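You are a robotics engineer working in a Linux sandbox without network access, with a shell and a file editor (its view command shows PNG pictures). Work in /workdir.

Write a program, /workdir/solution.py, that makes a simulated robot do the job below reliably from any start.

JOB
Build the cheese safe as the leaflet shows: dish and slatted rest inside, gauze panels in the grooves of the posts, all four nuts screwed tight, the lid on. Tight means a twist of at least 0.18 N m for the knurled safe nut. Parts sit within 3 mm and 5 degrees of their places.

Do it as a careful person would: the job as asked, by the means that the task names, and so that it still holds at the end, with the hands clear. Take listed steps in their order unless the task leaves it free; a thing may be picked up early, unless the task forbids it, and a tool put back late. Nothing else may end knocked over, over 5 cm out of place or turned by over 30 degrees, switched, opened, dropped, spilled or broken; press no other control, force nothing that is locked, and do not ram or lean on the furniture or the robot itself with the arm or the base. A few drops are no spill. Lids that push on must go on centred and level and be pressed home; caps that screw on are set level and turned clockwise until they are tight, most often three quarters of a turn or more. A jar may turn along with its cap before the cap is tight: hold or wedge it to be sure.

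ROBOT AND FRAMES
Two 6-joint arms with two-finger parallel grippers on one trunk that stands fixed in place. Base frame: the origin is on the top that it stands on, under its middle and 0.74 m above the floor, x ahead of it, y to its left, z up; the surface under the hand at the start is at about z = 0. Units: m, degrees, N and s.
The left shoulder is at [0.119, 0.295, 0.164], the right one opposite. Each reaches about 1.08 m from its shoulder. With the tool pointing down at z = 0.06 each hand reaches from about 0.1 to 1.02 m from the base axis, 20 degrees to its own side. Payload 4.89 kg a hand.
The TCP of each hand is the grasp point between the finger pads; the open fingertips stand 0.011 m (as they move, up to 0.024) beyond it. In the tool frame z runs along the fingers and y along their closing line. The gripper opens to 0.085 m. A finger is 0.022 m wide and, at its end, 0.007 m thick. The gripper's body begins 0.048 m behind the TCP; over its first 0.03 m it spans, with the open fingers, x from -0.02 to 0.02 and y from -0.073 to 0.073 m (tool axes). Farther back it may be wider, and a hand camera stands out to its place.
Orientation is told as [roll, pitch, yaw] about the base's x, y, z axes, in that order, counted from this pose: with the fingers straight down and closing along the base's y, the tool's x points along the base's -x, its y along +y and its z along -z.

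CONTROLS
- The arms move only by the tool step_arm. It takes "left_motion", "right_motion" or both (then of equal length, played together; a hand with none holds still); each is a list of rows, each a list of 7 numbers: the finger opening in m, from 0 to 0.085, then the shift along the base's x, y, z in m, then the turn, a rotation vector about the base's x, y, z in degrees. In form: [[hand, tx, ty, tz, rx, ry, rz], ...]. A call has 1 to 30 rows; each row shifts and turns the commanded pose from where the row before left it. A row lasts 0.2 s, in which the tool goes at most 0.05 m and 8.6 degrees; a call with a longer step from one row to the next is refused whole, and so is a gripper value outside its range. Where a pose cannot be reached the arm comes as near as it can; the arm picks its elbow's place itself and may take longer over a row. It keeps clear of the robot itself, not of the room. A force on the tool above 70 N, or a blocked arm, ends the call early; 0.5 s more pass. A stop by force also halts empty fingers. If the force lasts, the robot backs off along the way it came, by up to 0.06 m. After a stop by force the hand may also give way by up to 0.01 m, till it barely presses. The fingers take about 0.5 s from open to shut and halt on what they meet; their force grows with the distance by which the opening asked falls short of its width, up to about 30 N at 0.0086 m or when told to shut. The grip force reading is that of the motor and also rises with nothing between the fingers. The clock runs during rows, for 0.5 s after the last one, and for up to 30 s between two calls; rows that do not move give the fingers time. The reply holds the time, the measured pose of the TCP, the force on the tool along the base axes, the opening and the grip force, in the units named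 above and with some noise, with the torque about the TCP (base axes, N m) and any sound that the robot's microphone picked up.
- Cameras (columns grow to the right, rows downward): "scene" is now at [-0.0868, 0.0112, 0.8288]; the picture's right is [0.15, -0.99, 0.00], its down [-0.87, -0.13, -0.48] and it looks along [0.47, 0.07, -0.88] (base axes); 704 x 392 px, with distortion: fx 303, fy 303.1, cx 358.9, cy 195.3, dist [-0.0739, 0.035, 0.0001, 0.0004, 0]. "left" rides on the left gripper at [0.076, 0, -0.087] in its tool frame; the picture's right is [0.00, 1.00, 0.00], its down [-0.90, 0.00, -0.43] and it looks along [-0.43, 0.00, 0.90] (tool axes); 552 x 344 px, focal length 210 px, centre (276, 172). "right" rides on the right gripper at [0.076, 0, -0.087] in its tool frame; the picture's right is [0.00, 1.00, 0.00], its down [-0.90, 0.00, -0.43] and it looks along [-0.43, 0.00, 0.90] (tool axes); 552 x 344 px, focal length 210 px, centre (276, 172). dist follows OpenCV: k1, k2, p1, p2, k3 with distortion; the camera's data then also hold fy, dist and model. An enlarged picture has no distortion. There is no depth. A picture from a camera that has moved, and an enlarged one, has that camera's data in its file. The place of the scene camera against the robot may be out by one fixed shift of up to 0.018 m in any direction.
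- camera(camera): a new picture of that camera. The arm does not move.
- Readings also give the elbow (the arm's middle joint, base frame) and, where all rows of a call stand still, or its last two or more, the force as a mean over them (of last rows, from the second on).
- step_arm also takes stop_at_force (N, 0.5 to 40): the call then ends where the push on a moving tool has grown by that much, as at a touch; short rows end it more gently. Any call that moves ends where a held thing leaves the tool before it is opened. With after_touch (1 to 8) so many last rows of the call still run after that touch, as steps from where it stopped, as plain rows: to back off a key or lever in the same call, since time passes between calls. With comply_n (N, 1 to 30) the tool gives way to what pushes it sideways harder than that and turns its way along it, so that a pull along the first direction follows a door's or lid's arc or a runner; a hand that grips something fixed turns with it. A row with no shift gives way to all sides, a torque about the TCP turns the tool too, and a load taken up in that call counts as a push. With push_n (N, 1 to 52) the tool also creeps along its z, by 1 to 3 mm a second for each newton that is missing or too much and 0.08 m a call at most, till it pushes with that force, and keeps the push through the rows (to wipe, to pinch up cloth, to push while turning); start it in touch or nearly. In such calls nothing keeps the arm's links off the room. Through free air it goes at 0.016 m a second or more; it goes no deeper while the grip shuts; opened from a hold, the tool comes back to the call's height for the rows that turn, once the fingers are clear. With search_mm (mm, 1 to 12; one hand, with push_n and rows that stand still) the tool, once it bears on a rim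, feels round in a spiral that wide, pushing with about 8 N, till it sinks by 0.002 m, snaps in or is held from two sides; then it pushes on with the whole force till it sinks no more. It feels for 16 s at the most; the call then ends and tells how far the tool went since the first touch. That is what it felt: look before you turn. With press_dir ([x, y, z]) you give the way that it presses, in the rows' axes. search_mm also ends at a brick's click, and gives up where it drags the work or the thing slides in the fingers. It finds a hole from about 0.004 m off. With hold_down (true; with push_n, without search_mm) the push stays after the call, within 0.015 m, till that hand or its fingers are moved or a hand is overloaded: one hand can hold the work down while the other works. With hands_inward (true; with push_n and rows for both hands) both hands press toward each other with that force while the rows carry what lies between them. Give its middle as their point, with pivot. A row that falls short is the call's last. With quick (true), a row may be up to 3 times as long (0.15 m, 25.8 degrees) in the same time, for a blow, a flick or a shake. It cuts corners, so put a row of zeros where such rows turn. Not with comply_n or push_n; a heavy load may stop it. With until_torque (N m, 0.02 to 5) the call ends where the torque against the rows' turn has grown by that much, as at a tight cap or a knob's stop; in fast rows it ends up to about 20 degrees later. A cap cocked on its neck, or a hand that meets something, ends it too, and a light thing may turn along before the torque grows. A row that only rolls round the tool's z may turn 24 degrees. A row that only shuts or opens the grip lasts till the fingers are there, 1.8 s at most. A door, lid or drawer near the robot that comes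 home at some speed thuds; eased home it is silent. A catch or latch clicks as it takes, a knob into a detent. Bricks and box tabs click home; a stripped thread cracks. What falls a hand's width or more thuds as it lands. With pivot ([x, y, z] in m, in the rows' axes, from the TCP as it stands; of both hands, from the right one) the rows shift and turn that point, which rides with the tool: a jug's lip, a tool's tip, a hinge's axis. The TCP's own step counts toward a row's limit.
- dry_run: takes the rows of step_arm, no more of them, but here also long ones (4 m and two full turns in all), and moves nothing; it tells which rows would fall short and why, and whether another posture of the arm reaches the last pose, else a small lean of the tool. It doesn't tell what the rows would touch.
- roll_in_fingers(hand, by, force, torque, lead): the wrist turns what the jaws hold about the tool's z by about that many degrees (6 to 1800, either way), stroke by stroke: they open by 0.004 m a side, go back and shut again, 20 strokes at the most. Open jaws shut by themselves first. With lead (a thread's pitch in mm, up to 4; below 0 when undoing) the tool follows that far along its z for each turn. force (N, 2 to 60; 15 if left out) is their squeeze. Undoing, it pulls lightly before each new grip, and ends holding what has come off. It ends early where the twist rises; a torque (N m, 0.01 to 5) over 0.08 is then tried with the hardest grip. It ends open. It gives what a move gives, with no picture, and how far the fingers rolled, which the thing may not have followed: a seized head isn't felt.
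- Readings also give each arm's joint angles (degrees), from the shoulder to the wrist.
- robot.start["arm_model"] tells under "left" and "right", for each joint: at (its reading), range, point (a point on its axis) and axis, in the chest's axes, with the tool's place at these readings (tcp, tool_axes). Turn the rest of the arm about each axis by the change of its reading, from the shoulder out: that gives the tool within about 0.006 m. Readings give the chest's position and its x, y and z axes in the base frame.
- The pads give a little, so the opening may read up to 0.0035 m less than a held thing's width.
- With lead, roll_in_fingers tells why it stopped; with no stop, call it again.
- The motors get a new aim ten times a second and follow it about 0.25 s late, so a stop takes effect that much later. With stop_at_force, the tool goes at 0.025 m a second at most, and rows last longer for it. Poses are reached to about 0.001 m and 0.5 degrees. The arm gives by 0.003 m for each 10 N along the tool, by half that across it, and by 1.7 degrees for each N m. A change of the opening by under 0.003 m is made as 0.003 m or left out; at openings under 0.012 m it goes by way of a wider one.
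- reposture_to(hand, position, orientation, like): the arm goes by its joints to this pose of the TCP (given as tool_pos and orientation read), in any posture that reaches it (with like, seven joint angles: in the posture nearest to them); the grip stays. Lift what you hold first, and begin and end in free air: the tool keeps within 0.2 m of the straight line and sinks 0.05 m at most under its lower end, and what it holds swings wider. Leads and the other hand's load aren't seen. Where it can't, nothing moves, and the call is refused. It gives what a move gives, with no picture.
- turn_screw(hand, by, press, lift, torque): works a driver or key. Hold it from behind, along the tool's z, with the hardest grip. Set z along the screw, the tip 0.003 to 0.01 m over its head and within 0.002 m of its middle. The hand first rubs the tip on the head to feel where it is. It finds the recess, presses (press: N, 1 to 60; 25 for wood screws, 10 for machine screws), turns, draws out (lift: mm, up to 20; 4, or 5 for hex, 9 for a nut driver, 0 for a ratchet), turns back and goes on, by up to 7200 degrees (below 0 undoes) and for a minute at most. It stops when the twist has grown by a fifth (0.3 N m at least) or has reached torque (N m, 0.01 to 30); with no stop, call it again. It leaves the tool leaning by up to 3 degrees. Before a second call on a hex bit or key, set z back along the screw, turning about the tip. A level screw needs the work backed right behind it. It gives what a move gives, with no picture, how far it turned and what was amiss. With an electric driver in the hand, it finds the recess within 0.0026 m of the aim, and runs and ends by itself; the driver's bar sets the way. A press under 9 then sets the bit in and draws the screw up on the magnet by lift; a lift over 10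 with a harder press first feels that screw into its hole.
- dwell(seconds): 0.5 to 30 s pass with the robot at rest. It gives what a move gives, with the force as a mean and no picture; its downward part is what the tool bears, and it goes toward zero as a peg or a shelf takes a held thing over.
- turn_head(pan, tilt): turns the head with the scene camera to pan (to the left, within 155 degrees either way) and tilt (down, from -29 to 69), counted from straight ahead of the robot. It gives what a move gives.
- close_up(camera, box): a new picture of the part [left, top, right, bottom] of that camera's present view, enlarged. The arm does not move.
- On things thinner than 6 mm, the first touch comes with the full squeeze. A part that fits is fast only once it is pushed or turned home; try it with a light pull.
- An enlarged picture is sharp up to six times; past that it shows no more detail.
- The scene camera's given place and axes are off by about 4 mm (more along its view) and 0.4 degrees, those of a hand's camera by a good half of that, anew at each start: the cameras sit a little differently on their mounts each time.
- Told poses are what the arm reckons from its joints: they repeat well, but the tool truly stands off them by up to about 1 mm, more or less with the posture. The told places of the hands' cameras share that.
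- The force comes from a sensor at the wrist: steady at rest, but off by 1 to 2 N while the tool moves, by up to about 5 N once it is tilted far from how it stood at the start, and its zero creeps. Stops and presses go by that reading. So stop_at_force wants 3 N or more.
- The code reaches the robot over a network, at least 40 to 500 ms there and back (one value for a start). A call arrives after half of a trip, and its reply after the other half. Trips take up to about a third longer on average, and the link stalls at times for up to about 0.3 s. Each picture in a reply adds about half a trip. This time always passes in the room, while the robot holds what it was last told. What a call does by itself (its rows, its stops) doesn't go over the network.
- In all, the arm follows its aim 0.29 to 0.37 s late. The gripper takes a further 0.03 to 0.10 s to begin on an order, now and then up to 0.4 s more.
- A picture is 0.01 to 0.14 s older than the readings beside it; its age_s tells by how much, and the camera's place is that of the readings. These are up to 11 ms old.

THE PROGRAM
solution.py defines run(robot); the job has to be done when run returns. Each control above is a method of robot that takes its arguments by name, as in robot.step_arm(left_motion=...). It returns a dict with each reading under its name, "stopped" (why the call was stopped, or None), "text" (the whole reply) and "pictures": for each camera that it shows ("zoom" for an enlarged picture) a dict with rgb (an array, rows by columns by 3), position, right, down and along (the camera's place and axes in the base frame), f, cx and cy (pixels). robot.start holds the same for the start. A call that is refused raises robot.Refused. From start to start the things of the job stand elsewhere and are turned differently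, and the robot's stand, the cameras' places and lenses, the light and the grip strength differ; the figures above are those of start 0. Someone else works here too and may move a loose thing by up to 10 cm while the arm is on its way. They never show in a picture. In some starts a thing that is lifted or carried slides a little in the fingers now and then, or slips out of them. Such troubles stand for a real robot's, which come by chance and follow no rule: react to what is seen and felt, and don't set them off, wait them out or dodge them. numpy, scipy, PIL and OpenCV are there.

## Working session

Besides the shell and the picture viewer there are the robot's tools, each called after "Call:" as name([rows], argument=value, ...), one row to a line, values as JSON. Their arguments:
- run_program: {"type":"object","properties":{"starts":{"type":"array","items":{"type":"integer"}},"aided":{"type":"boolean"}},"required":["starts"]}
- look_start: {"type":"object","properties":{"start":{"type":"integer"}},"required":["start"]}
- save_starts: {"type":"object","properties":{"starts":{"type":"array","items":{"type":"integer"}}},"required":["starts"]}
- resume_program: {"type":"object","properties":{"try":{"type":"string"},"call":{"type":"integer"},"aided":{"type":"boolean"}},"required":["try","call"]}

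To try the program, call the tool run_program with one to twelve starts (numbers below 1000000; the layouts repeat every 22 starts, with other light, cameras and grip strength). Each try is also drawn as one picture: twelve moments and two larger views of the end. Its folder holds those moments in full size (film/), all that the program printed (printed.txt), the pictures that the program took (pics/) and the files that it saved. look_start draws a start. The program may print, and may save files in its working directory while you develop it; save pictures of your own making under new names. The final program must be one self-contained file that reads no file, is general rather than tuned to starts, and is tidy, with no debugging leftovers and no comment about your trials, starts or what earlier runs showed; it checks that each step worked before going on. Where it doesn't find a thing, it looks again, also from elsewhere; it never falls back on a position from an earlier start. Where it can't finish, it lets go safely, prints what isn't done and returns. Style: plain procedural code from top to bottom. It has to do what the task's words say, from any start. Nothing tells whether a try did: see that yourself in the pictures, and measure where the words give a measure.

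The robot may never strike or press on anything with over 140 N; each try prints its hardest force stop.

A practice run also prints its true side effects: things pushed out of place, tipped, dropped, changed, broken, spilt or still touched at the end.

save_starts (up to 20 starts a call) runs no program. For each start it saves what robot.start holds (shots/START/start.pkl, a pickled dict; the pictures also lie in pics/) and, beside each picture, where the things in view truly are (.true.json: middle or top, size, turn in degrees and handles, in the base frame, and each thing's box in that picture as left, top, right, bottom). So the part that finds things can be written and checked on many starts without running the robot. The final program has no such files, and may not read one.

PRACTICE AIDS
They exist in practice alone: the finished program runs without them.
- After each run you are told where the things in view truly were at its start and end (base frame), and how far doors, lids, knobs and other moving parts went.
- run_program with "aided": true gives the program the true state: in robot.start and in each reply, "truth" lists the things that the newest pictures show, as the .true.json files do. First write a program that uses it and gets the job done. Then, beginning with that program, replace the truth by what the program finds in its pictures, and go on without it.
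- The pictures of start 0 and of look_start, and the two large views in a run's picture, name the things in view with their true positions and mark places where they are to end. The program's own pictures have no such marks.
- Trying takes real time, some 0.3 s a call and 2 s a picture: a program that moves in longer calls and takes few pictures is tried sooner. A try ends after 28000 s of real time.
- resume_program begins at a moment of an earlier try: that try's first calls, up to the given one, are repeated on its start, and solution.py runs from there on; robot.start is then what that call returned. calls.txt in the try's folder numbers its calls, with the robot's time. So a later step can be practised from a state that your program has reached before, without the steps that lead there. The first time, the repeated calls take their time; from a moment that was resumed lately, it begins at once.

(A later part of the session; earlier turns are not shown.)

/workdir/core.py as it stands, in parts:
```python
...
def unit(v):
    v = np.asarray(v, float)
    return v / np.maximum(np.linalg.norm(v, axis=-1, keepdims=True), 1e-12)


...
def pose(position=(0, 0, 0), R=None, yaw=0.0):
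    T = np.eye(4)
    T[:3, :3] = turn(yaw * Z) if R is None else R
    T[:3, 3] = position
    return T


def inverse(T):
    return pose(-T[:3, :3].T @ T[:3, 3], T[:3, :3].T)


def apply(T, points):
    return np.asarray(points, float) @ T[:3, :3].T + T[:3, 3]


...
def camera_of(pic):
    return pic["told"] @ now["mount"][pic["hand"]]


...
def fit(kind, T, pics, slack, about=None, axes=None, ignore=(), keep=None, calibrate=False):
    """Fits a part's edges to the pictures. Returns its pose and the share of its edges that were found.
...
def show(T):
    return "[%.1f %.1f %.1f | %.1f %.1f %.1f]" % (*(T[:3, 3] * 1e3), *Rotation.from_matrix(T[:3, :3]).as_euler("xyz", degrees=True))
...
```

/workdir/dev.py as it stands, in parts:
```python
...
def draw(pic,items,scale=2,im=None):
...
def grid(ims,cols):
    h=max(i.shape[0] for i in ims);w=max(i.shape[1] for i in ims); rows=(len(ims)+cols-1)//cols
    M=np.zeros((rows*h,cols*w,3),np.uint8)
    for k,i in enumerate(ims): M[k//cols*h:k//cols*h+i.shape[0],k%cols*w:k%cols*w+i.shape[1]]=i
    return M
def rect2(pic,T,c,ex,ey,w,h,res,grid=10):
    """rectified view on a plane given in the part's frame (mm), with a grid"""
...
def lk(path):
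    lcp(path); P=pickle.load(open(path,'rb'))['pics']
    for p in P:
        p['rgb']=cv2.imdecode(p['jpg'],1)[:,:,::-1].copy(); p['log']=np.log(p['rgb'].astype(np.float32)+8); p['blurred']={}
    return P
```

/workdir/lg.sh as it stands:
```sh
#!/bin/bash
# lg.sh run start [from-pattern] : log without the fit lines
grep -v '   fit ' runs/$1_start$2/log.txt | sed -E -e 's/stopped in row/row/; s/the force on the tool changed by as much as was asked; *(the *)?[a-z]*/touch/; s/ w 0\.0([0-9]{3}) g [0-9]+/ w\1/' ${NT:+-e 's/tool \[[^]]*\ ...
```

```bash
cd /workdir && NT=1 W=190 ./lg.sh 027 215 | awk '$1>440' | head -90
```

```text
 442.8 option [242.4 218.9 27.7 | 82.5 -7.3 2.0] 0.10 gap 3.1
 442.8 option [242.7 202.2 31.2 | -97.3 -7.3 1.6] 0.10 gap 2.9
 442.8 inspected nut 3 2 [242.7 202.2 31.2 | -180.0 82.7 -89.4] 0.10 hunt 0.13
 442.8 kept k_016_nut3.pkl
 454.8 spots []
 454.8 option [473.4 -97.7 171.1 | -177.7 -3.9 114.8] 0.46 gap -11.7
 454.8 option [472.9 -97.5 149.7 | 0.4 1.1 115.0] 0.64 gap -11.8
 454.8 inspected nut 3 2 [472.9 -97.2 149.7 | -0.0 0.0 94.4] 0.66 hunt 0.39
 454.8 kept k_017_nut3.pkl
 465.1 option [472.0 -97.9 171.5 | 175.1 4.1 -170.2] 0.49 gap -11.7
 465.1 option [473.0 -96.8 150.0 | -0.5 1.5 -170.4] 0.71 gap -11.9
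 465.1 inspected nut 3 2 [472.6 -97.0 150.1 | 0.0 0.0 -152.4] 0.71 hunt 0.36
 465.1 kept k_018_nut3.pkl
 465.1 TRUTH [([248.0, 0.0, 13.0], 90), ([349.0, -97.0, 157.0], 0), ([473.0, -96.0, 157.0], 0)]
 476.1 cannot
 483.4 option [470.0 -49.1 41.4 | 92.3 -52.2 -92.6] 0.04 gap 6.5
 483.4 option [447.3 -48.7 41.7 | -94.4 -52.1 -85.4] 0.03 gap 6.6
 483.4 inspected nut 3 2 [470.0 -49.1 41.4 | 180.0 88.6 -0.8] 0.04 hunt 0.48
 483.4 kept k_019_nut3.pkl
 494.9 spots []
 494.9 option [237.8 -284.0 59.5 | -165.3 -15.3 -29.4] 0.15 gap -10.6
 494.9 option [247.0 -282.9 34.5 | 12.2 -13.0 -28.7] 0.33 gap -12.2
 494.9 inspected nut 13 2 [247.0 -282.9 34.5 | -0.0 17.7 -164.8] 0.33 hunt 0.10
 494.9 kept k_020_nut13.pkl
 505.4 option [237.7 -285.9 54.3 | -158.9 23.8 -116.4] 0.13 gap -11.9
 505.4 option [247.3 -283.1 37.9 | 15.9 14.2 -120.1] 0.18 gap -12.1
 505.4 inspected nut 13 2 [247.3 -283.1 37.9 | 0.0 21.2 -169.3] 0.18 hunt 0.09
 505.4 kept k_021_nut13.pkl
 515.4 spots []
 515.4 option [238.3 -283.1 56.1 | -167.9 -19.7 -44.4] 0.16 gap -11.8
 515.4 option [245.6 -284.7 34.4 | 7.1 -10.9 -42.6] 0.38 gap -12.1
 515.4 inspected nut 13 2 [245.6 -284.7 34.4 | 0.0 13.0 170.9] 0.38 hunt 0.10
 515.4 kept k_022_nut13.pkl
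 525.9 option [237.6 -284.0 54.6 | -169.9 28.2 -163.2] 0.14 gap -11.8
 525.9 option [246.8 -284.3 34.7 | 6.1 18.6 -165.1] 0.22 gap -12.2
 525.9 inspected nut 13 2 [246.8 -284.3 34.7 | 0.0 19.6 176.3] 0.22 hunt 0.11
 525.9 kept k_023_nut13.pkl
 543.1 spots []
 543.1 option [214.7 -547.2 15.3 | -82.0 40.9 16.0] 0.16 gap 3.3
 543.1 option [211.5 -530.3 15.6 | 99.1 40.8 17.6] 0.16 gap 1.1
 543.1 inspected nut 13 2 [211.5 -530.3 15.6 | -180.0 83.1 101.6] 0.16 hunt 0.10
 543.1 kept k_024_nut13.pkl
 554.2 spots []
 554.2 option [319.7 -380.6 51.2 | -112.1 -5.2 -89.9] 0.11 gap 4.8
 554.2 option [340.0 -381.3 42.5 | 69.1 -5.2 -89.8] 0.15 gap 4.0
 554.2 inspected nut 13 2 [340.0 -381.3 42.5 | 0.0 69.2 178.2] 0.15 hunt 0.40
 554.2 kept k_025_nut13.pkl
 565.6 spots []
 565.6 option [333.5 -412.2 48.6 | -94.7 -68.7 91.1] 0.12 gap 4.4
 565.6 option [308.1 -416.1 47.9 | 117.7 -66.7 61.8] 0.17 gap 2.2
 565.6 inspected nut 13 2 [308.1 -416.1 47.9 | 180.0 79.4 177.5] 0.17 hunt 0.41
 565.6 kept k_026_nut13.pkl
 578.6 spots [[0.252, -0.009, 0.013], [0.247, -0.003, 0.013]]
 578.6 option [254.7 5.1 3.8 | -8.5 43.1 -141.5] 0.53 gap -1.0
 578.6 option [244.4 -7.6 20.0 | 169.3 44.5 -141.8] 0.39 gap 2.0
 578.6 inspected nut 13 2 [254.7 5.1 3.8 | 0.0 43.8 -129.1] 0.53 hunt 0.38
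 578.6 kept k_027_nut13.pkl
 592.5 option [249.6 5.5 0.4 | -3.2 31.6 -107.0] 0.25 gap -2.9
 592.5 option [247.5 -6.6 18.6 | 173.6 35.2 -107.3] 0.27 gap 0.2
 592.5 inspected nut 13 2 [247.5 -6.6 18.6 | -180.0 35.7 -96.2] 0.27 hunt 0.38
 592.5 kept k_028_nut13.pkl
 602.5 option [249.1 4.6 1.0 | -3.8 29.8 -108.0] 0.26 gap -2.2
 602.5 option [246.6 -6.4 20.4 | 176.8 30.1 -108.0] 0.30 gap 2.1
 602.5 inspected nut 13 2 [246.6 -6.4 20.4 | -180.0 30.3 -101.6] 0.30 hunt 0.39
 602.5 kept k_029_nut13.pkl
 612.0 spots [[0.25, -0.001, 0.013], [0.249, -0.002, 0.013]]
 612.0 option [347.6 -99.0 170.3 | 168.2 8.8 155.3] 0.33 gap -11.5
 612.0 option [350.1 -97.5 150.4 | -3.2 1.9 156.3] 0.64 gap -11.5
 612.0 inspected nut 13 2 [349.4 -98.0 150.4 | -0.0 0.0 -144.7] 0.60 hunt 0.41
 612.0 kept k_030_nut13.pkl
 622.5 option [249.0 5.4 -0.2 | -4.3 31.0 -105.7] 0.24 gap -3.5
 622.5 option [246.0 -5.2 19.1 | 179.7 29.8 -105.8] 0.27 gap 1.0
 622.5 inspected nut 13 2 [246.0 -5.2 19.1 | -180.0 29.8 -105.1] 0.27 hunt 0.38
 622.5 kept k_031_nut13.pkl
 632.1 option [347.7 -100.0 174.4 | 179.4 -15.7 57.2] 0.28 gap -10.0
 632.1 option [349.8 -97.4 149.5 | -0.6 -3.0 57.0] 0.67 gap -11.8
 632.1 inspected nut 13 2 [349.2 -98.0 149.7 | -0.0 0.0 -133.5] 0.68 hunt 0.51
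 632.1 kept k_032_nut13.pkl
 632.1 plan nut 13 cost 0.38 [0.0 0.0 26.8 | 0.0 0.0 160.0]
 646.1 at grasp nut 13 True [-0.4 -0.3 -0.9 | 0.1 0.2 0.0] F [0.4, 0.3, 0.2] T [-0.04, 0.07, -0.01] w385
 647.2 closed F [-1.0, 1.5, 0.7] T [-0.02, 0.1, -0.01] w248
 652.6 TROUBLE the safe is not where it was
 652.6 CHECKPOINT trouble nut 13 call 348 wall 2851 cpu 230
 676.2 spots []
 676.2 option [549.5 139.3 7.0 | -16.4 5.5 175.0] 0.21 gap -23.7
 676.2 inspected safe 2 [549.5 139.3 7.0 | -16.4 5.5 175.0] 0.21 hunt 0.31
 676.2 kept k_033_safe.pkl
 685.8 spots []
 685.8 option [459.7 66.5 150.2 | -119.9 49.0 66.2] 0.10 gap -21.7
 685.8 inspected safe 2 [459.7 66.5 150.2 | -119.9 49.0 66.2] 0.10 hunt 0.22
```

```bash
cd /workdir && NT=1 W=190 ./lg.sh 027 217 | awk '$1>200' | head -90
```

```text
 207.2 at grasp nut 0 True [0.2 -0.0 -0.1 | 0.3 -0.3 -0.1] F [-0.2, 0.0, -0.2] T [0.01, -0.06, -0.02] w384
 208.5 closed F [-0.5, -0.1, 0.1] T [0.06, -0.13, -0.06] w268
 215.6 side view [-0.2 -0.4 -0.1 | -0.0 -0.0 -0.2] 0.68
 215.6 held nut 0 [-0.2 0.5 -0.8 | -0.0 -0.0 0.0] 0.75 wide [0.5 0.5 -1.5 | -0.0 -0.7 0.0] 0.75 
 219.0 side view [-0.1 -0.4 -0.0 | 0.0 -0.0 -0.2] 0.68
 219.0 held nut 0 [0.3 0.1 -0.3 | -0.0 -0.0 0.0] 0.77 wide [0.9 0.1 -0.8 | 0.0 -0.8 0.0] 0.75 
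 219.0 lined up [-0.1 0.3 25.5 | -0.1 0.1 -0.0] safe [409.4 -44.6 0.8 | -0.1 -0.1 90.6]
 219.0 CHECKPOINT nut 0 lined up call 105 wall 833 cpu 33
 225.5 entry 11 radius 0.0018 True [-0.0 -0.7 4.0 | -0.1 0.2 -0.0] F [0.0, 0.7, -0.7] T [-0.12, -0.03, 0.01] w268
 227.7 STOP row 7 (right hand): touch [481.5 -138.1 176.8 | -0.2 27.8 10.8] F [-0.1, 0.4, -0.2] T [-0.09, 0.02, 0.0] w268 
 227.7 seated [0.5 -0.3 0.3 | -0.1 0.2 0.1] F [-0.1, 0.4, -0.2] T [-0.09, 0.02, 0.0] w268
 231.3 CHECKPOINT nut 0 done call 110 wall 877 cpu 33
 239.5 option [271.6 -445.0 8.4 | -1.8 0.9 168.0] 0.64 gap 0.1
 239.5 option [271.0 -445.1 29.3 | -179.6 2.2 167.9] 0.50 gap 4.1
 239.5 inspected nut 2 2 [271.3 -445.4 8.4 | -0.0 0.0 -128.8] 0.64 hunt 0.59
 239.5 kept k_003_nut2.pkl
 239.5 plan nut 2 cost 0.98 [0.8 4.7 28.2 | 0.0 15.0 80.0]
 255.3 at grasp nut 2 True [-0.3 -0.3 0.8 | 0.1 0.4 0.5] F [-0.1, -0.5, 0.0] T [0.07, -0.04, -0.04] w388
 256.6 closed F [-0.6, -0.5, -0.1] T [0.09, -0.12, -0.06] w268
 259.3 TROUBLE the right arm has no clear way
 259.3 CHECKPOINT trouble nut 2 call 124 wall 979 cpu 41
 268.3 STOP row 13 (right hand): touch [274.7 -448.9 35.9 | 0.0 15.0 -49.2] F [-0.6, -1.0, 0.9] T [0.09, -0.09, -0.05] w268 
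 288.9 spots [[0.273, -0.445, 0.013], [0.273, -0.438, 0.013]]
 288.9 option [271.9 -444.0 9.5 | 0.2 3.7 -41.6] 0.72 gap 1.1
 288.9 option [273.3 -444.9 32.1 | 178.1 3.8 -41.8] 0.41 gap 6.6
 288.9 inspected nut 2 2 [272.5 -444.7 9.4 | -0.0 0.0 -44.2] 0.74 hunt 0.59
 288.9 kept k_004_nut2.pkl
 301.1 option [272.8 -443.9 9.1 | -1.8 0.6 164.1] 0.72 gap 0.9
 301.1 option [272.3 -444.3 29.9 | 178.8 1.8 164.1] 0.48 gap 4.7
 301.1 inspected nut 2 2 [272.6 -444.3 9.2 | -0.0 0.0 -125.6] 0.72 hunt 0.59
 301.1 kept k_005_nut2.pkl
 301.1 plan nut 2 cost 0.97 [0.8 4.7 28.2 | 0.0 15.0 80.0]
 317.9 at grasp nut 2 True [0.5 -0.8 0.4 | 0.2 0.1 0.1] F [-0.5, -0.6, 0.3] T [0.09, -0.08, -0.06] w372
 319.2 closed F [0.0, -0.7, 0.6] T [0.12, -0.06, -0.06] w268
 322.1 TROUBLE the right arm has no clear way
 322.1 CHECKPOINT trouble nut 2 call 154 wall 1193 cpu 55
 331.1 STOP row 13 (right hand): touch [275.6 -448.0 37.1 | -0.2 14.9 -45.7] F [0.1, -1.1, 0.5] T [0.12, -0.05, -0.05] w268 
 351.8 spots [[0.274, -0.445, 0.013], [0.273, -0.438, 0.013]]
 351.8 option [272.7 -444.0 9.2 | -1.0 3.5 -40.9] 0.72 gap 0.8
 351.8 option [274.3 -444.4 32.0 | 177.0 4.2 -40.8] 0.42 gap 6.4
 351.8 inspected nut 2 2 [273.4 -444.3 9.0 | 0.0 0.0 -25.2] 0.74 hunt 0.59
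 351.8 kept k_006_nut2.pkl
 363.3 option [273.8 -444.0 9.0 | -1.7 0.9 166.4] 0.72 gap 0.7
 363.3 option [273.3 -444.4 29.4 | 178.2 1.4 166.4] 0.49 gap 4.1
 363.3 inspected nut 2 2 [273.5 -444.3 9.1 | -0.0 0.0 -132.8] 0.72 hunt 0.59
 363.3 kept k_007_nut2.pkl
 363.3 plan nut 2 cost 1.00 [-0.8 4.7 28.2 | -0.0 15.0 100.0]
 380.3 at grasp nut 2 True [0.4 0.2 -0.2 | 0.2 0.1 -0.0] F [-0.2, -0.8, -0.2] T [0.12, -0.05, -0.07] w372
 381.6 closed F [-0.7, -0.5, 0.1] T [0.08, -0.12, -0.06] w264
 390.6 side view [0.3 0.2 1.2 | -0.0 -0.0 -0.2] 0.46
 390.6 held nut 2 [-0.8 0.4 0.0 | -0.0 -0.0 0.0] 0.71 wide [-1.1 0.4 0.5 | -0.0 -0.5 0.0] 0.71 
 394.0 side view [-0.0 0.4 0.4 | -0.0 0.0 -0.2] 0.30
 394.0 held nut 2 [-0.3 0.4 0.3 | 0.0 -0.0 0.0] 0.71 wide [-0.4 0.3 0.7 | 0.0 -0.5 0.0] 0.69 
 394.0 lined up [-0.2 -0.2 24.5 | -0.2 -0.2 0.3] safe [410.8 -44.5 0.5 | -0.1 -0.1 90.8]
 394.0 CHECKPOINT nut 2 lined up call 194 wall 1565 cpu 70
 400.5 entry 11 radius 0.0018 True [-0.5 -0.2 3.8 | -0.0 0.0 0.1] F [0.0, 0.1, -0.6] T [-0.02, -0.03, -0.03] w260
 402.7 STOP row 7 (right hand): touch [474.0 52.3 178.8 | -0.1 15.1 31.1] F [0.1, -0.1, 0.6] T [0.01, -0.01, -0.03] w249 
 402.7 seated [-0.4 -0.3 0.6 | -0.1 -0.0 0.1] F [0.1, -0.1, 0.6] T [0.01, -0.01, -0.03] w249
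 406.3 CHECKPOINT nut 2 done call 199 wall 1626 cpu 70
 415.9 option [144.1 -313.1 0.1 | -1.6 -0.1 5.8] 0.65 gap -0.1
 415.9 option [144.1 -312.6 20.3 | 177.8 1.3 5.6] 0.46 gap 3.0
 415.9 inspected nut 3 2 [144.0 -312.6 0.2 | -0.0 0.0 100.1] 0.65 hunt 0.61
 415.9 kept k_008_nut3.pkl
 415.9 TRUTH [([144.0, -313.0, 9.0], 0), ([473.0, -140.0, 157.0], 0), ([471.0, 50.0, 157.0], 0)]
 415.9 plan nut 3 cost 2.65 [19.1 0.0 19.4 | 0.0 65.0 0.0]
 443.6 at grasp nut 3 True [0.3 0.9 0.3 | 0.3 -0.1 0.1] F [2.9, 2.6, 1.4] T [-0.12, 0.15, -0.44] w384
 445.0 closed F [1.4, 2.2, 2.9] T [-0.19, 0.21, -0.5] w249
 455.4 STOP row 13 (right hand): touch [242.1 -55.3 31.7 | -0.4 -24.9 45.3] F [0.7, -1.6, 1.4] T [0.24, 0.09, 0.06] w249 
 459.1 PUT [256.0 -41.2 13.2 | 45.0 -90.0 0.0]
 465.1 spots [[0.251, -0.047, 0.013], [0.251, -0.047, 0.013]]
 465.1 option [248.2 -51.0 3.2 | -2.5 5.1 67.0] 0.39 gap 2.5
 465.1 option [249.9 -47.5 21.7 | -179.7 10.1 66.8] 0.29 gap 4.0
 465.1 inspected nut 3 2 [248.2 -49.6 2.9 | -0.0 0.0 92.8] 0.39 hunt 0.39
 465.1 kept k_009_nut3.pkl
 476.2 option [258.2 -44.6 -4.0 | -0.3 30.7 -154.6] 0.25 gap -6.9
 476.2 option [246.6 -49.6 18.0 | 179.3 28.9 -154.4] 0.28 gap -0.1
 476.2 inspected nut 3 2 [246.6 -49.6 18.0 | -180.0 28.9 -152.9] 0.28 hunt 0.36
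 476.2 kept k_010_nut3.pkl
 486.7 option [253.2 -43.5 -0.8 | 8.2 23.8 -102.5] 0.24 gap -3.8
 486.7 option [249.0 -51.7 18.5 | -176.9 26.0 -102.4] 0.27 gap 0.1
 486.7 inspected nut 3 2 [249.0 -51.7 18.5 | -180.0 26.2 -109.5] 0.27 hunt 0.36
 486.7 kept k_011_nut3.pkl
 498.3 spots [[0.25, -0.048, 0.013], [0.252, -0.047, 0.013]]
 498.3 option [383.5 11.9 17.9 | 42.7 -57.9 -135.9] 0.32 gap -10.5
 498.3 option [384.4 31.5 28.1 | -138.5 -57.3 -134.5] 0.22 gap -9.1
 498.3 inspected nut 3 2 [383.5 11.9 17.9 | 0.0 67.0 91.5] 0.32 hunt 0.39
 498.3 kept k_012_nut3.pkl
 509.3 option [256.2 -51.7 -3.2 | -27.8 22.2 77.9] 0.27 gap -7.8
 509.3 option [247.3 -44.0 15.6 | 151.7 18.7 79.7] 0.27 gap -3.5
 509.3 inspected nut 3 2 [247.3 -44.0 15.6 | 180.0 33.4 138.9] 0.27 hunt 0.37
```

```bash
cd /workdir && for s in 203 205 207 208 209 210 215 216 217 218 219; do echo "== $s"; grep -E 'TRUTH|PUT|cannot|inspected|TROUBLE|FAILED' runs/027_start$s/log.txt | awk '/PUT/{p=1} p' | head -8 | cut -c1-170; done; cat t14.py | head -30
```

```text
== 203
 333.0 PUT [256.0 4.8 13.2 | 90.0 0.0 -45.0]
 339.1 inspected nut 3 2 [247.9 -4.4 3.7 | -0.0 0.0 78.3] 0.37 hunt 0.38
 349.3 inspected nut 3 2 [247.1 -4.5 20.2 | -180.0 23.3 -137.6] 0.26 hunt 0.36
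 359.4 inspected nut 3 2 [247.6 2.0 18.0 | 180.0 27.0 132.5] 0.25 hunt 0.37
 369.8 inspected nut 3 2 [348.9 -96.1 149.2 | 0.0 0.0 147.3] 0.57 hunt 0.42
 381.0 inspected nut 3 2 [248.3 2.6 15.2 | 180.0 33.0 131.1] 0.24 hunt 0.36
 392.5 inspected nut 3 2 [349.1 -95.8 149.6 | -0.0 -0.0 -148.7] 0.59 hunt 0.38
 392.5 TRUTH [([472.0, -94.0, 157.0], 0), ([346.0, 94.0, 157.0], 0), ([250.0, -1.0, 13.0], 90)]
== 205
 396.2 PUT [256.0 7.2 13.2 | 45.0 -90.0 0.0]
 403.7 inspected nut 13 2 [244.4 0.6 18.4 | -180.0 27.1 -124.3] 0.33 hunt 0.34
 416.9 inspected nut 13 2 [245.8 -0.5 18.8 | 180.0 22.0 -89.4] 0.27 hunt 0.35
 430.2 inspected nut 13 2 [245.0 -0.9 20.5 | -180.0 28.0 -98.6] 0.25 hunt 0.35
 443.6 inspected nut 13 2 [364.1 -193.7 46.1 | 180.0 64.1 -0.4] 0.17 hunt 0.46
 457.6 inspected nut 13 2 [249.8 0.6 18.1 | 180.0 26.4 -54.8] 0.25 hunt 0.36
 477.1 inspected nut 13 2 [347.0 198.4 149.0 | 0.0 0.0 -113.1] 0.74 hunt 0.42
 492.4 inspected nut 13 2 [242.6 8.2 17.0 | 180.0 29.0 113.7] 0.25 hunt 0.33
== 207
== 208
 416.5 PUT [256.0 58.2 13.2 | 45.0 -90.0 0.0]
 423.7 inspected nut 3 2 [250.3 47.2 16.8 | -180.0 28.3 -125.5] 0.31 hunt 0.36
 437.1 inspected nut 3 2 [256.5 46.9 18.2 | 180.0 27.4 -41.3] 0.29 hunt 0.37
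 450.6 inspected nut 3 2 [253.2 55.4 -7.6 | -0.0 24.7 -46.2] 0.36 hunt 0.37
 470.4 inspected nut 3 2 [255.2 45.6 14.7 | 180.0 43.8 -25.7] 0.38 hunt 0.38
 486.8 inspected nut 3 2 [253.8 41.3 1.6 | 0.0 39.5 117.5] 0.23 hunt 0.33
 498.8 inspected nut 3 2 [250.3 55.1 17.9 | -180.0 39.5 116.6] 0.21 hunt 0.33
 510.8 inspected nut 3 2 [265.5 53.8 2.5 | 0.0 53.4 -162.5] 0.33 hunt 0.28
== 209
== 210
 341.8 PUT [256.0 7.3 13.2 | 45.0 -90.0 0.0]
 348.4 inspected nut 2 2 [392.3 129.4 24.1 | 0.0 63.8 -0.6] 0.24 hunt 0.46
 359.5 inspected nut 2 2 [254.8 -3.3 17.4 | 180.0 37.3 -43.6] 0.25 hunt 0.36
 371.1 inspected nut 2 2 [465.1 48.2 51.2 | 180.0 66.5 -1.1] 0.16 hunt 0.45
 382.8 inspected nut 2 2 [255.1 -3.0 18.1 | 180.0 35.5 -40.7] 0.24 hunt 0.37
 401.7 inspected nut 2 2 [472.1 44.3 35.2 | 180.0 64.4 -1.1] 0.15 hunt 0.34
 418.2 inspected nut 2 2 [258.1 -6.6 -5.9 | -0.0 34.2 112.6] 0.34 hunt 0.32
 430.6 inspected nut 2 2 [250.7 2.2 -1.8 | 0.0 11.1 -114.1] 0.43 hunt 0.38
== 215
 319.7 PUT [256.0 4.5 13.2 | -90.0 0.0 135.0]
 325.6 inspected nut 3 2 [247.7 -4.5 2.2 | 0.0 6.3 119.3] 0.40 hunt 0.38
 335.6 inspected nut 3 2 [247.8 1.4 1.8 | 0.0 18.5 -99.5] 0.25 hunt 0.36
 344.7 inspected nut 3 2 [250.7 -4.0 17.1 | 180.0 15.7 -73.5] 0.28 hunt 0.36
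 354.3 inspected nut 3 2 [408.7 25.5 37.9 | 180.0 73.8 3.7] 0.22 hunt 0.32
 364.3 inspected nut 3 2 [248.0 -3.8 3.6 | 0.0 10.4 170.2] 0.29 hunt 0.38
 380.1 inspected nut 3 2 [459.1 -15.5 56.4 | 180.0 41.8 6.3] 0.23 hunt 0.43
 390.4 inspected nut 3 2 [246.0 2.0 7.0 | 180.0 48.0 143.7] 0.30 hunt 0.32
== 216
 339.7 PUT [241.5 100.7 13.2 | -0.0 90.0 0.0]
 345.5 inspected nut 13 2 [263.9 100.8 1.2 | 0.0 44.8 178.6] 0.36 hunt 0.42
 355.7 inspected nut 13 2 [262.3 98.7 2.6 | 0.0 46.5 158.2] 0.30 hunt 0.40
 365.6 inspected nut 13 2 [262.2 102.3 2.3 | 0.0 43.0 -170.3] 0.34 hunt 0.42
 381.2 inspected nut 13 2 [346.6 195.4 149.5 | 0.0 0.0 -95.1] 0.69 hunt 0.42
 391.1 inspected nut 13 2 [261.2 98.1 2.3 | 0.0 44.6 162.2] 0.37 hunt 0.42
 402.3 inspected nut 13 2 [346.9 195.4 149.6 | 0.0 0.0 -163.8] 0.65 hunt 0.42
 402.3 TRUTH [([471.0, 195.0, 157.0], 0), ([471.0, 5.0, 157.0], 0), ([250.0, 100.0, 13.0], 90)]
== 217
 459.1 PUT [256.0 -41.2 13.2 | 45.0 -90.0 0.0]
 465.1 inspected nut 3 2 [248.2 -49.6 2.9 | -0.0 0.0 92.8] 0.39 hunt 0.39
 476.2 inspected nut 3 2 [246.6 -49.6 18.0 | -180.0 28.9 -152.9] 0.28 hunt 0.36
 486.7 inspected nut 3 2 [249.0 -51.7 18.5 | -180.0 26.2 -109.5] 0.27 hunt 0.36
 498.3 inspected nut 3 2 [383.5 11.9 17.9 | 0.0 67.0 91.5] 0.32 hunt 0.39
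 509.3 inspected nut 3 2 [247.3 -44.0 15.6 | 180.0 33.4 138.9] 0.27 hunt 0.37
 523.7 inspected nut 3 2 [414.6 -7.7 33.3 | 180.0 63.9 2.8] 0.11 hunt 0.21
 535.8 inspected nut 3 2 [250.9 -50.5 2.4 | 0.0 15.7 134.8] 0.42 hunt 0.45
== 218
== 219
from dev import *
for s in range(22):
    P=tposes(s)
    fr=[T for k,T,t in P if k=='frame']; b=[T for k,T,t in P if k=='base']
    print(s,'frame',np.round(fr[0][:2,3],2) if fr else None,'base',np.round(b[0][:2,3],2) if b else None,' '.join('(%.2f %.2f z%.0f t%.0f)'%(*T[:2,3],T[2,3]*1e3,t) for k,T,t in P if k=='nut'), '|', ' '.join('%s(%.2f %.2f t%.0f)'%(k,*T[:2,3],t) for k,T,t in P if k in('dish','rest')))
```

```bash
cd /workdir && python3 t14.py; grep -n -A12 'PUT' runs/027_start203/log.txt | grep -v '  fit' | head -20; grep -E 'kept' runs/027_start203/log.txt | head -12
```

```text
0 frame [ 0.39 -0.28] base [0.19 0.1 ] (0.15 -0.23 z0 t0) (0.20 -0.40 z8 t0) (0.27 -0.35 z8 t0) (0.27 -0.40 z8 t0) | dish(0.58 0.27 t17) rest(0.57 0.45 t0)
1 frame [ 0.39 -0.28] base [0.19 0.07] (0.21 -0.40 z8 t0) (0.27 -0.35 z8 t0) (0.26 -0.42 z8 t0) (0.10 -0.29 z0 t0) | dish(0.55 0.24 t14) rest(0.60 0.50 t3)
2 frame [ 0.39 -0.18] base [0.21 0.18] (0.15 -0.16 z0 t0) (0.21 -0.30 z8 t0) (0.27 -0.25 z8 t0) (0.26 -0.33 z3 t50) | dish(0.56 0.37 t0) rest(0.58 0.61 t0)
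3 frame [ 0.44 -0.28] base [0.2  0.06] (0.27 -0.40 z8 t0) (0.32 -0.35 z8 t0) (0.32 -0.40 z8 t0) (0.10 -0.27 z0 t0) | dish(0.64 0.27 t0) rest(0.65 0.48 t3)
4 frame [ 0.44 -0.24] base [0.2  0.15] (0.27 -0.35 z8 t0) (0.42 -0.09 z1 t8) (0.31 -0.38 z3 t50) | dish(0.62 0.34 t0) rest(0.63 0.48 t0)
5 frame [ 0.44 -0.34] base [0.22 0.06] (0.21 -0.43 z0 t0) (0.28 -0.42 z8 t0) (0.32 -0.40 z8 t0) | dish(0.64 0.25 t0) rest(0.63 0.42 t0)
6 frame [ 0.39 -0.28] base [0.19 0.05] (0.09 -0.27 z0 t0) (0.18 -0.39 z0 t0) (0.27 -0.35 z8 t0) (0.27 -0.40 z8 t0) | dish(0.54 0.30 t0) rest(0.59 0.42 t0)
7 frame [ 0.44 -0.24] base [0.2  0.06] (0.25 -0.36 z8 t0) (0.32 -0.30 z8 t0) (0.32 -0.35 z8 t0) | dish(0.61 0.30 t0) rest(0.62 0.45 t0)
8 frame [ 0.44 -0.28] base [0.21 0.04] (0.06 -0.22 z0 t0) (0.24 -0.39 z8 t0) (0.32 -0.35 z8 t0) (0.32 -0.40 z8 t0) | dish(0.58 0.27 t0) rest(0.62 0.40 t0)
9 frame [ 0.44 -0.34] base [0.2  0.02] (0.23 -0.46 z1 t8) (0.32 -0.40 z8 t0) (0.32 -0.45 z8 t0) | dish(0.64 0.26 t0) rest(0.62 0.42 t3)
10 frame [ 0.44 -0.18] base [0.21 0.13] (0.15 -0.14 z0 t0) (0.24 -0.31 z8 t0) (0.31 -0.25 z8 t0) | dish(0.60 0.34 t16) rest(0.64 0.57 t3)
11 frame [ 0.39 -0.28] base [ 0.19 -0.01] (0.40 -0.14 z0 t0) (0.27 -0.35 z8 t0) (0.27 -0.40 z8 t0) | dish(0.61 0.25 t15) rest(0.57 0.40 t0)
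12 frame [ 0.39 -0.24] base [0.17 0.07] (0.23 -0.34 z8 t0) (0.27 -0.30 z8 t0) (0.27 -0.35 z8 t0) | dish(0.60 0.37 t0) rest(0.55 0.48 t0)
13 frame [ 0.39 -0.18] base [0.25 0.16] (0.20 -0.26 z8 t0) (0.21 -0.30 z8 t0) (0.26 -0.25 z8 t0) (0.27 -0.30 z8 t0) | dish(0.57 0.37 t0) rest(0.60 0.56 t7)
14 frame [ 0.39 -0.18] base [0.22 0.12] (0.08 -0.22 z0 t0) (0.20 -0.34 z4 t90) (0.37 -0.34 z4 t90) (0.27 -0.30 z8 t0) | dish(0.59 0.34 t0) rest(0.56 0.45 t0)
15 frame [ 0.44 -0.38] base [ 0.22 -0.04] (0.39 -0.24 z0 t0) (0.32 -0.50 z8 t0) (0.16 -0.38 z0 t0) (0.28 -0.49 z8 t0) | dish(0.56 0.16 t0) rest(0.63 0.39 t3)
16 frame [ 0.44 -0.34] base [0.21 0.02] (0.23 -0.48 z1 t8) (0.32 -0.40 z8 t0) (0.32 -0.45 z8 t0) (0.15 -0.32 z0 t0) | dish(0.62 0.19 t14) rest(0.63 0.38 t0)
17 frame [ 0.39 -0.34] base [ 0.19 -0.06] (0.09 -0.30 z0 t0) (0.27 -0.40 z8 t0) (0.26 -0.45 z8 t0) | dish(0.61 0.22 t0) rest(0.59 0.42 t3)
18 frame [ 0.44 -0.24] base [0.19 0.14] (0.16 -0.22 z0 t0) (0.26 -0.36 z8 t0) (0.44 -0.09 z1 t8) | dish(0.62 0.35 t0) rest(0.62 0.56 t3)
19 frame [ 0.39 -0.38] base [ 0.29 -0.09] (0.19 -0.49 z8 t0) (0.27 -0.45 z8 t0) (0.27 -0.50 z8 t0) | dish(0.58 0.17 t0) rest(0.58 0.28 t0)
20 frame [ 0.39 -0.28] base [0.23 0.05] (0.13 -0.22 z0 t0) (0.21 -0.40 z8 t0) (0.27 -0.35 z8 t0) | dish(0.61 0.30 t0) rest(0.59 0.42 t3)
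21 frame [ 0.34 -0.34] base [ 0.19 -0.01] (0.18 -0.47 z8 t0) (0.22 -0.40 z8 t0) (0.22 -0.45 z8 t0) | dish(0.56 0.20 t25) rest(0.54 0.37 t0)
157: 333.0 PUT [256.0 4.8 13.2 | 90.0 0.0 -45.0]
158- 339.1 spots [[0.251, -0.002, 0.013], [0.251, -0.002, 0.013]]
161- 339.1 option [247.6 -5.8 3.8 | -1.3 5.8 65.4] 0.35 gap 3.1
164- 339.1 option [250.2 -2.2 21.8 | -178.2 9.1 65.1] 0.27 gap 4.0
166- 339.1 inspected nut 3 2 [247.9 -4.4 3.7 | -0.0 0.0 78.3] 0.37 hunt 0.38
167- 339.1 kept k_005_nut3.pkl
 138.5 kept k_001_nut0.pkl
 189.1 kept k_002_nut2.pkl
 234.1 kept k_003_nut1.pkl
 281.6 kept k_004_nut3.pkl
 339.1 kept k_005_nut3.pkl
 349.3 kept k_006_nut3.pkl
 359.4 kept k_007_nut3.pkl
 369.8 kept k_008_nut3.pkl
 381.0 kept k_009_nut3.pkl
 392.5 kept k_010_nut3.pkl
 411.1 kept k_011_nut3.pkl
```

```bash
cd /workdir && cat > t16.py <<'EOF'
from dev import *
import core as c
ims=[]
for f in ['runs/027_start203/k_006_nut3.pkl','runs/027_start203/k_007_nut3.pkl','runs/027_start215/k_028_nut13.pkl']:
    P=lk(f)
    for p in P:
        im=cv2.resize(p['rgb'][:,:,::-1],None,fx=1,fy=1); ims.append(im); print(p['f']/c.FOCAL)
cv2.imwrite('v/a.png',grid(ims,2))
EOF
python3 t16.py
```

```text
2.645744174988112
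2.7731811697574895
2.640513552068473
2.5202092249167856
2.9648121730860675
2.615786970993818
```

View /workdir/v/a.png

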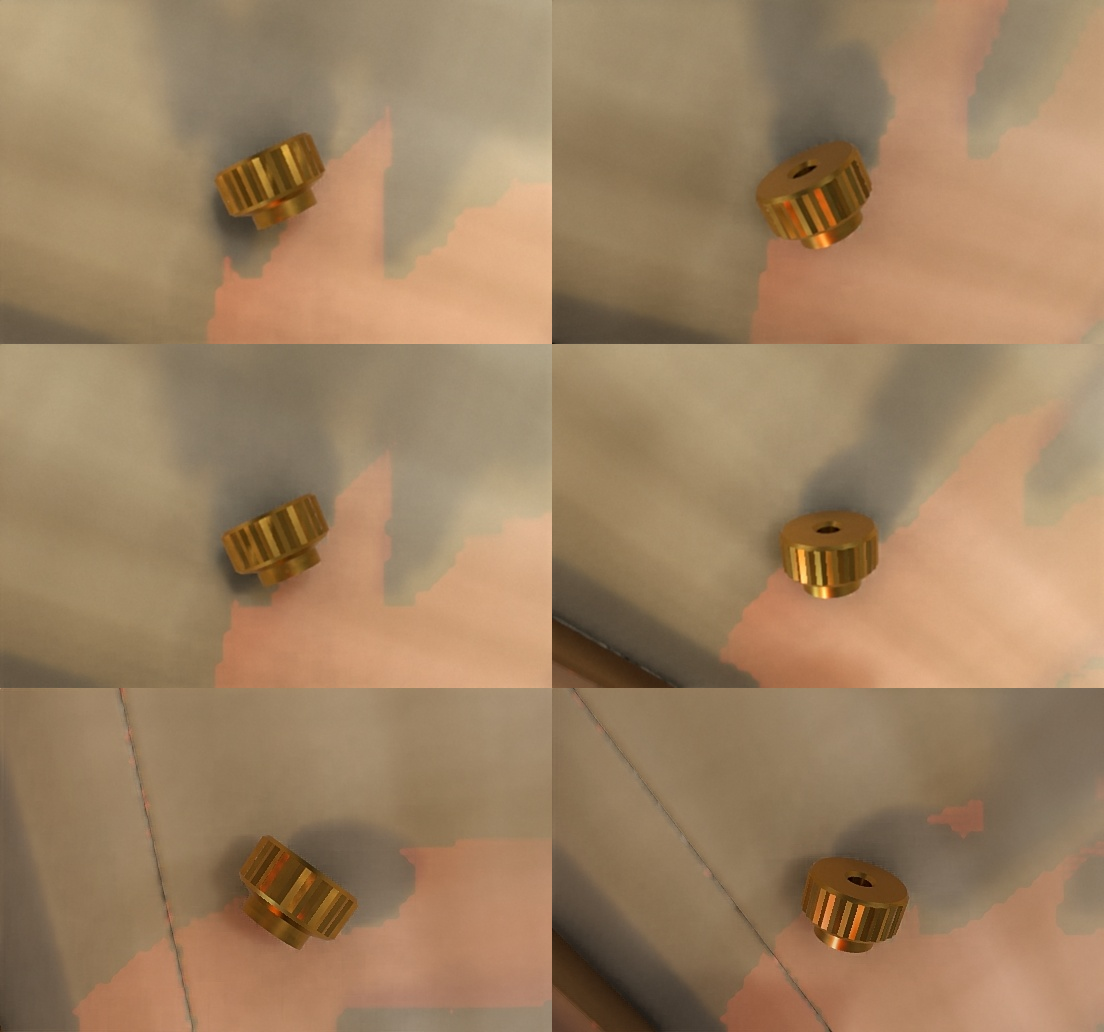

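```bash
cd /workdir && cat > t16.py <<'EOF'
from dev import *
import core as c
ims=[]
for f,T in [('runs/027_start203/k_006_nut3.pkl',c.pose((.256,.0048,.0132),c.Rotation.from_euler('xyz',[90,0,-45],degrees=True).as_matrix())),
   ('runs/027_start215/k_028_nut13.pkl',c.pose((.254,.0055,.0132),c.Rotation.from_euler('xyz',[-90,0,135],degrees=True).as_matrix()))]:
    P=lk(f)
    for i in range(3):
        T,sh=c.fit('nut',T,P,(0.002,)*3+(5,)*3,ignore=['nut 3','nut 13'],keep=lambda p:p[:,2]>0.0049)
    print(c.show(T),sh)
    for p in P:
        ims.append(draw(p,[('nut',T)],scale=2)[150:550,300:800])
    p=P[0]
    eye=c.apply(c.inverse(T),c.camera_of(p)[:3,3]); print(eye)
    e=c.unit(eye*(1,1,0)); ex=np.cross(c.Z,e)
    ims.append(rect2(p,T,(0,0,10),ex,(0,0,-1),50,40,0.1,grid=5))
cv2.imwrite('v/a.png',grid(ims,3))
EOF
python3 t16.py
```

```text
[257.0 4.8 13.1 | 90.3 0.0 -45.7] 0.5804172054384447
[-0.00110377  0.14750842  0.01116312]
[254.6 5.2 12.8 | -90.4 -0.0 135.2] 0.6202889393324513
[-0.00990576 -0.14769922  0.01547939]
```

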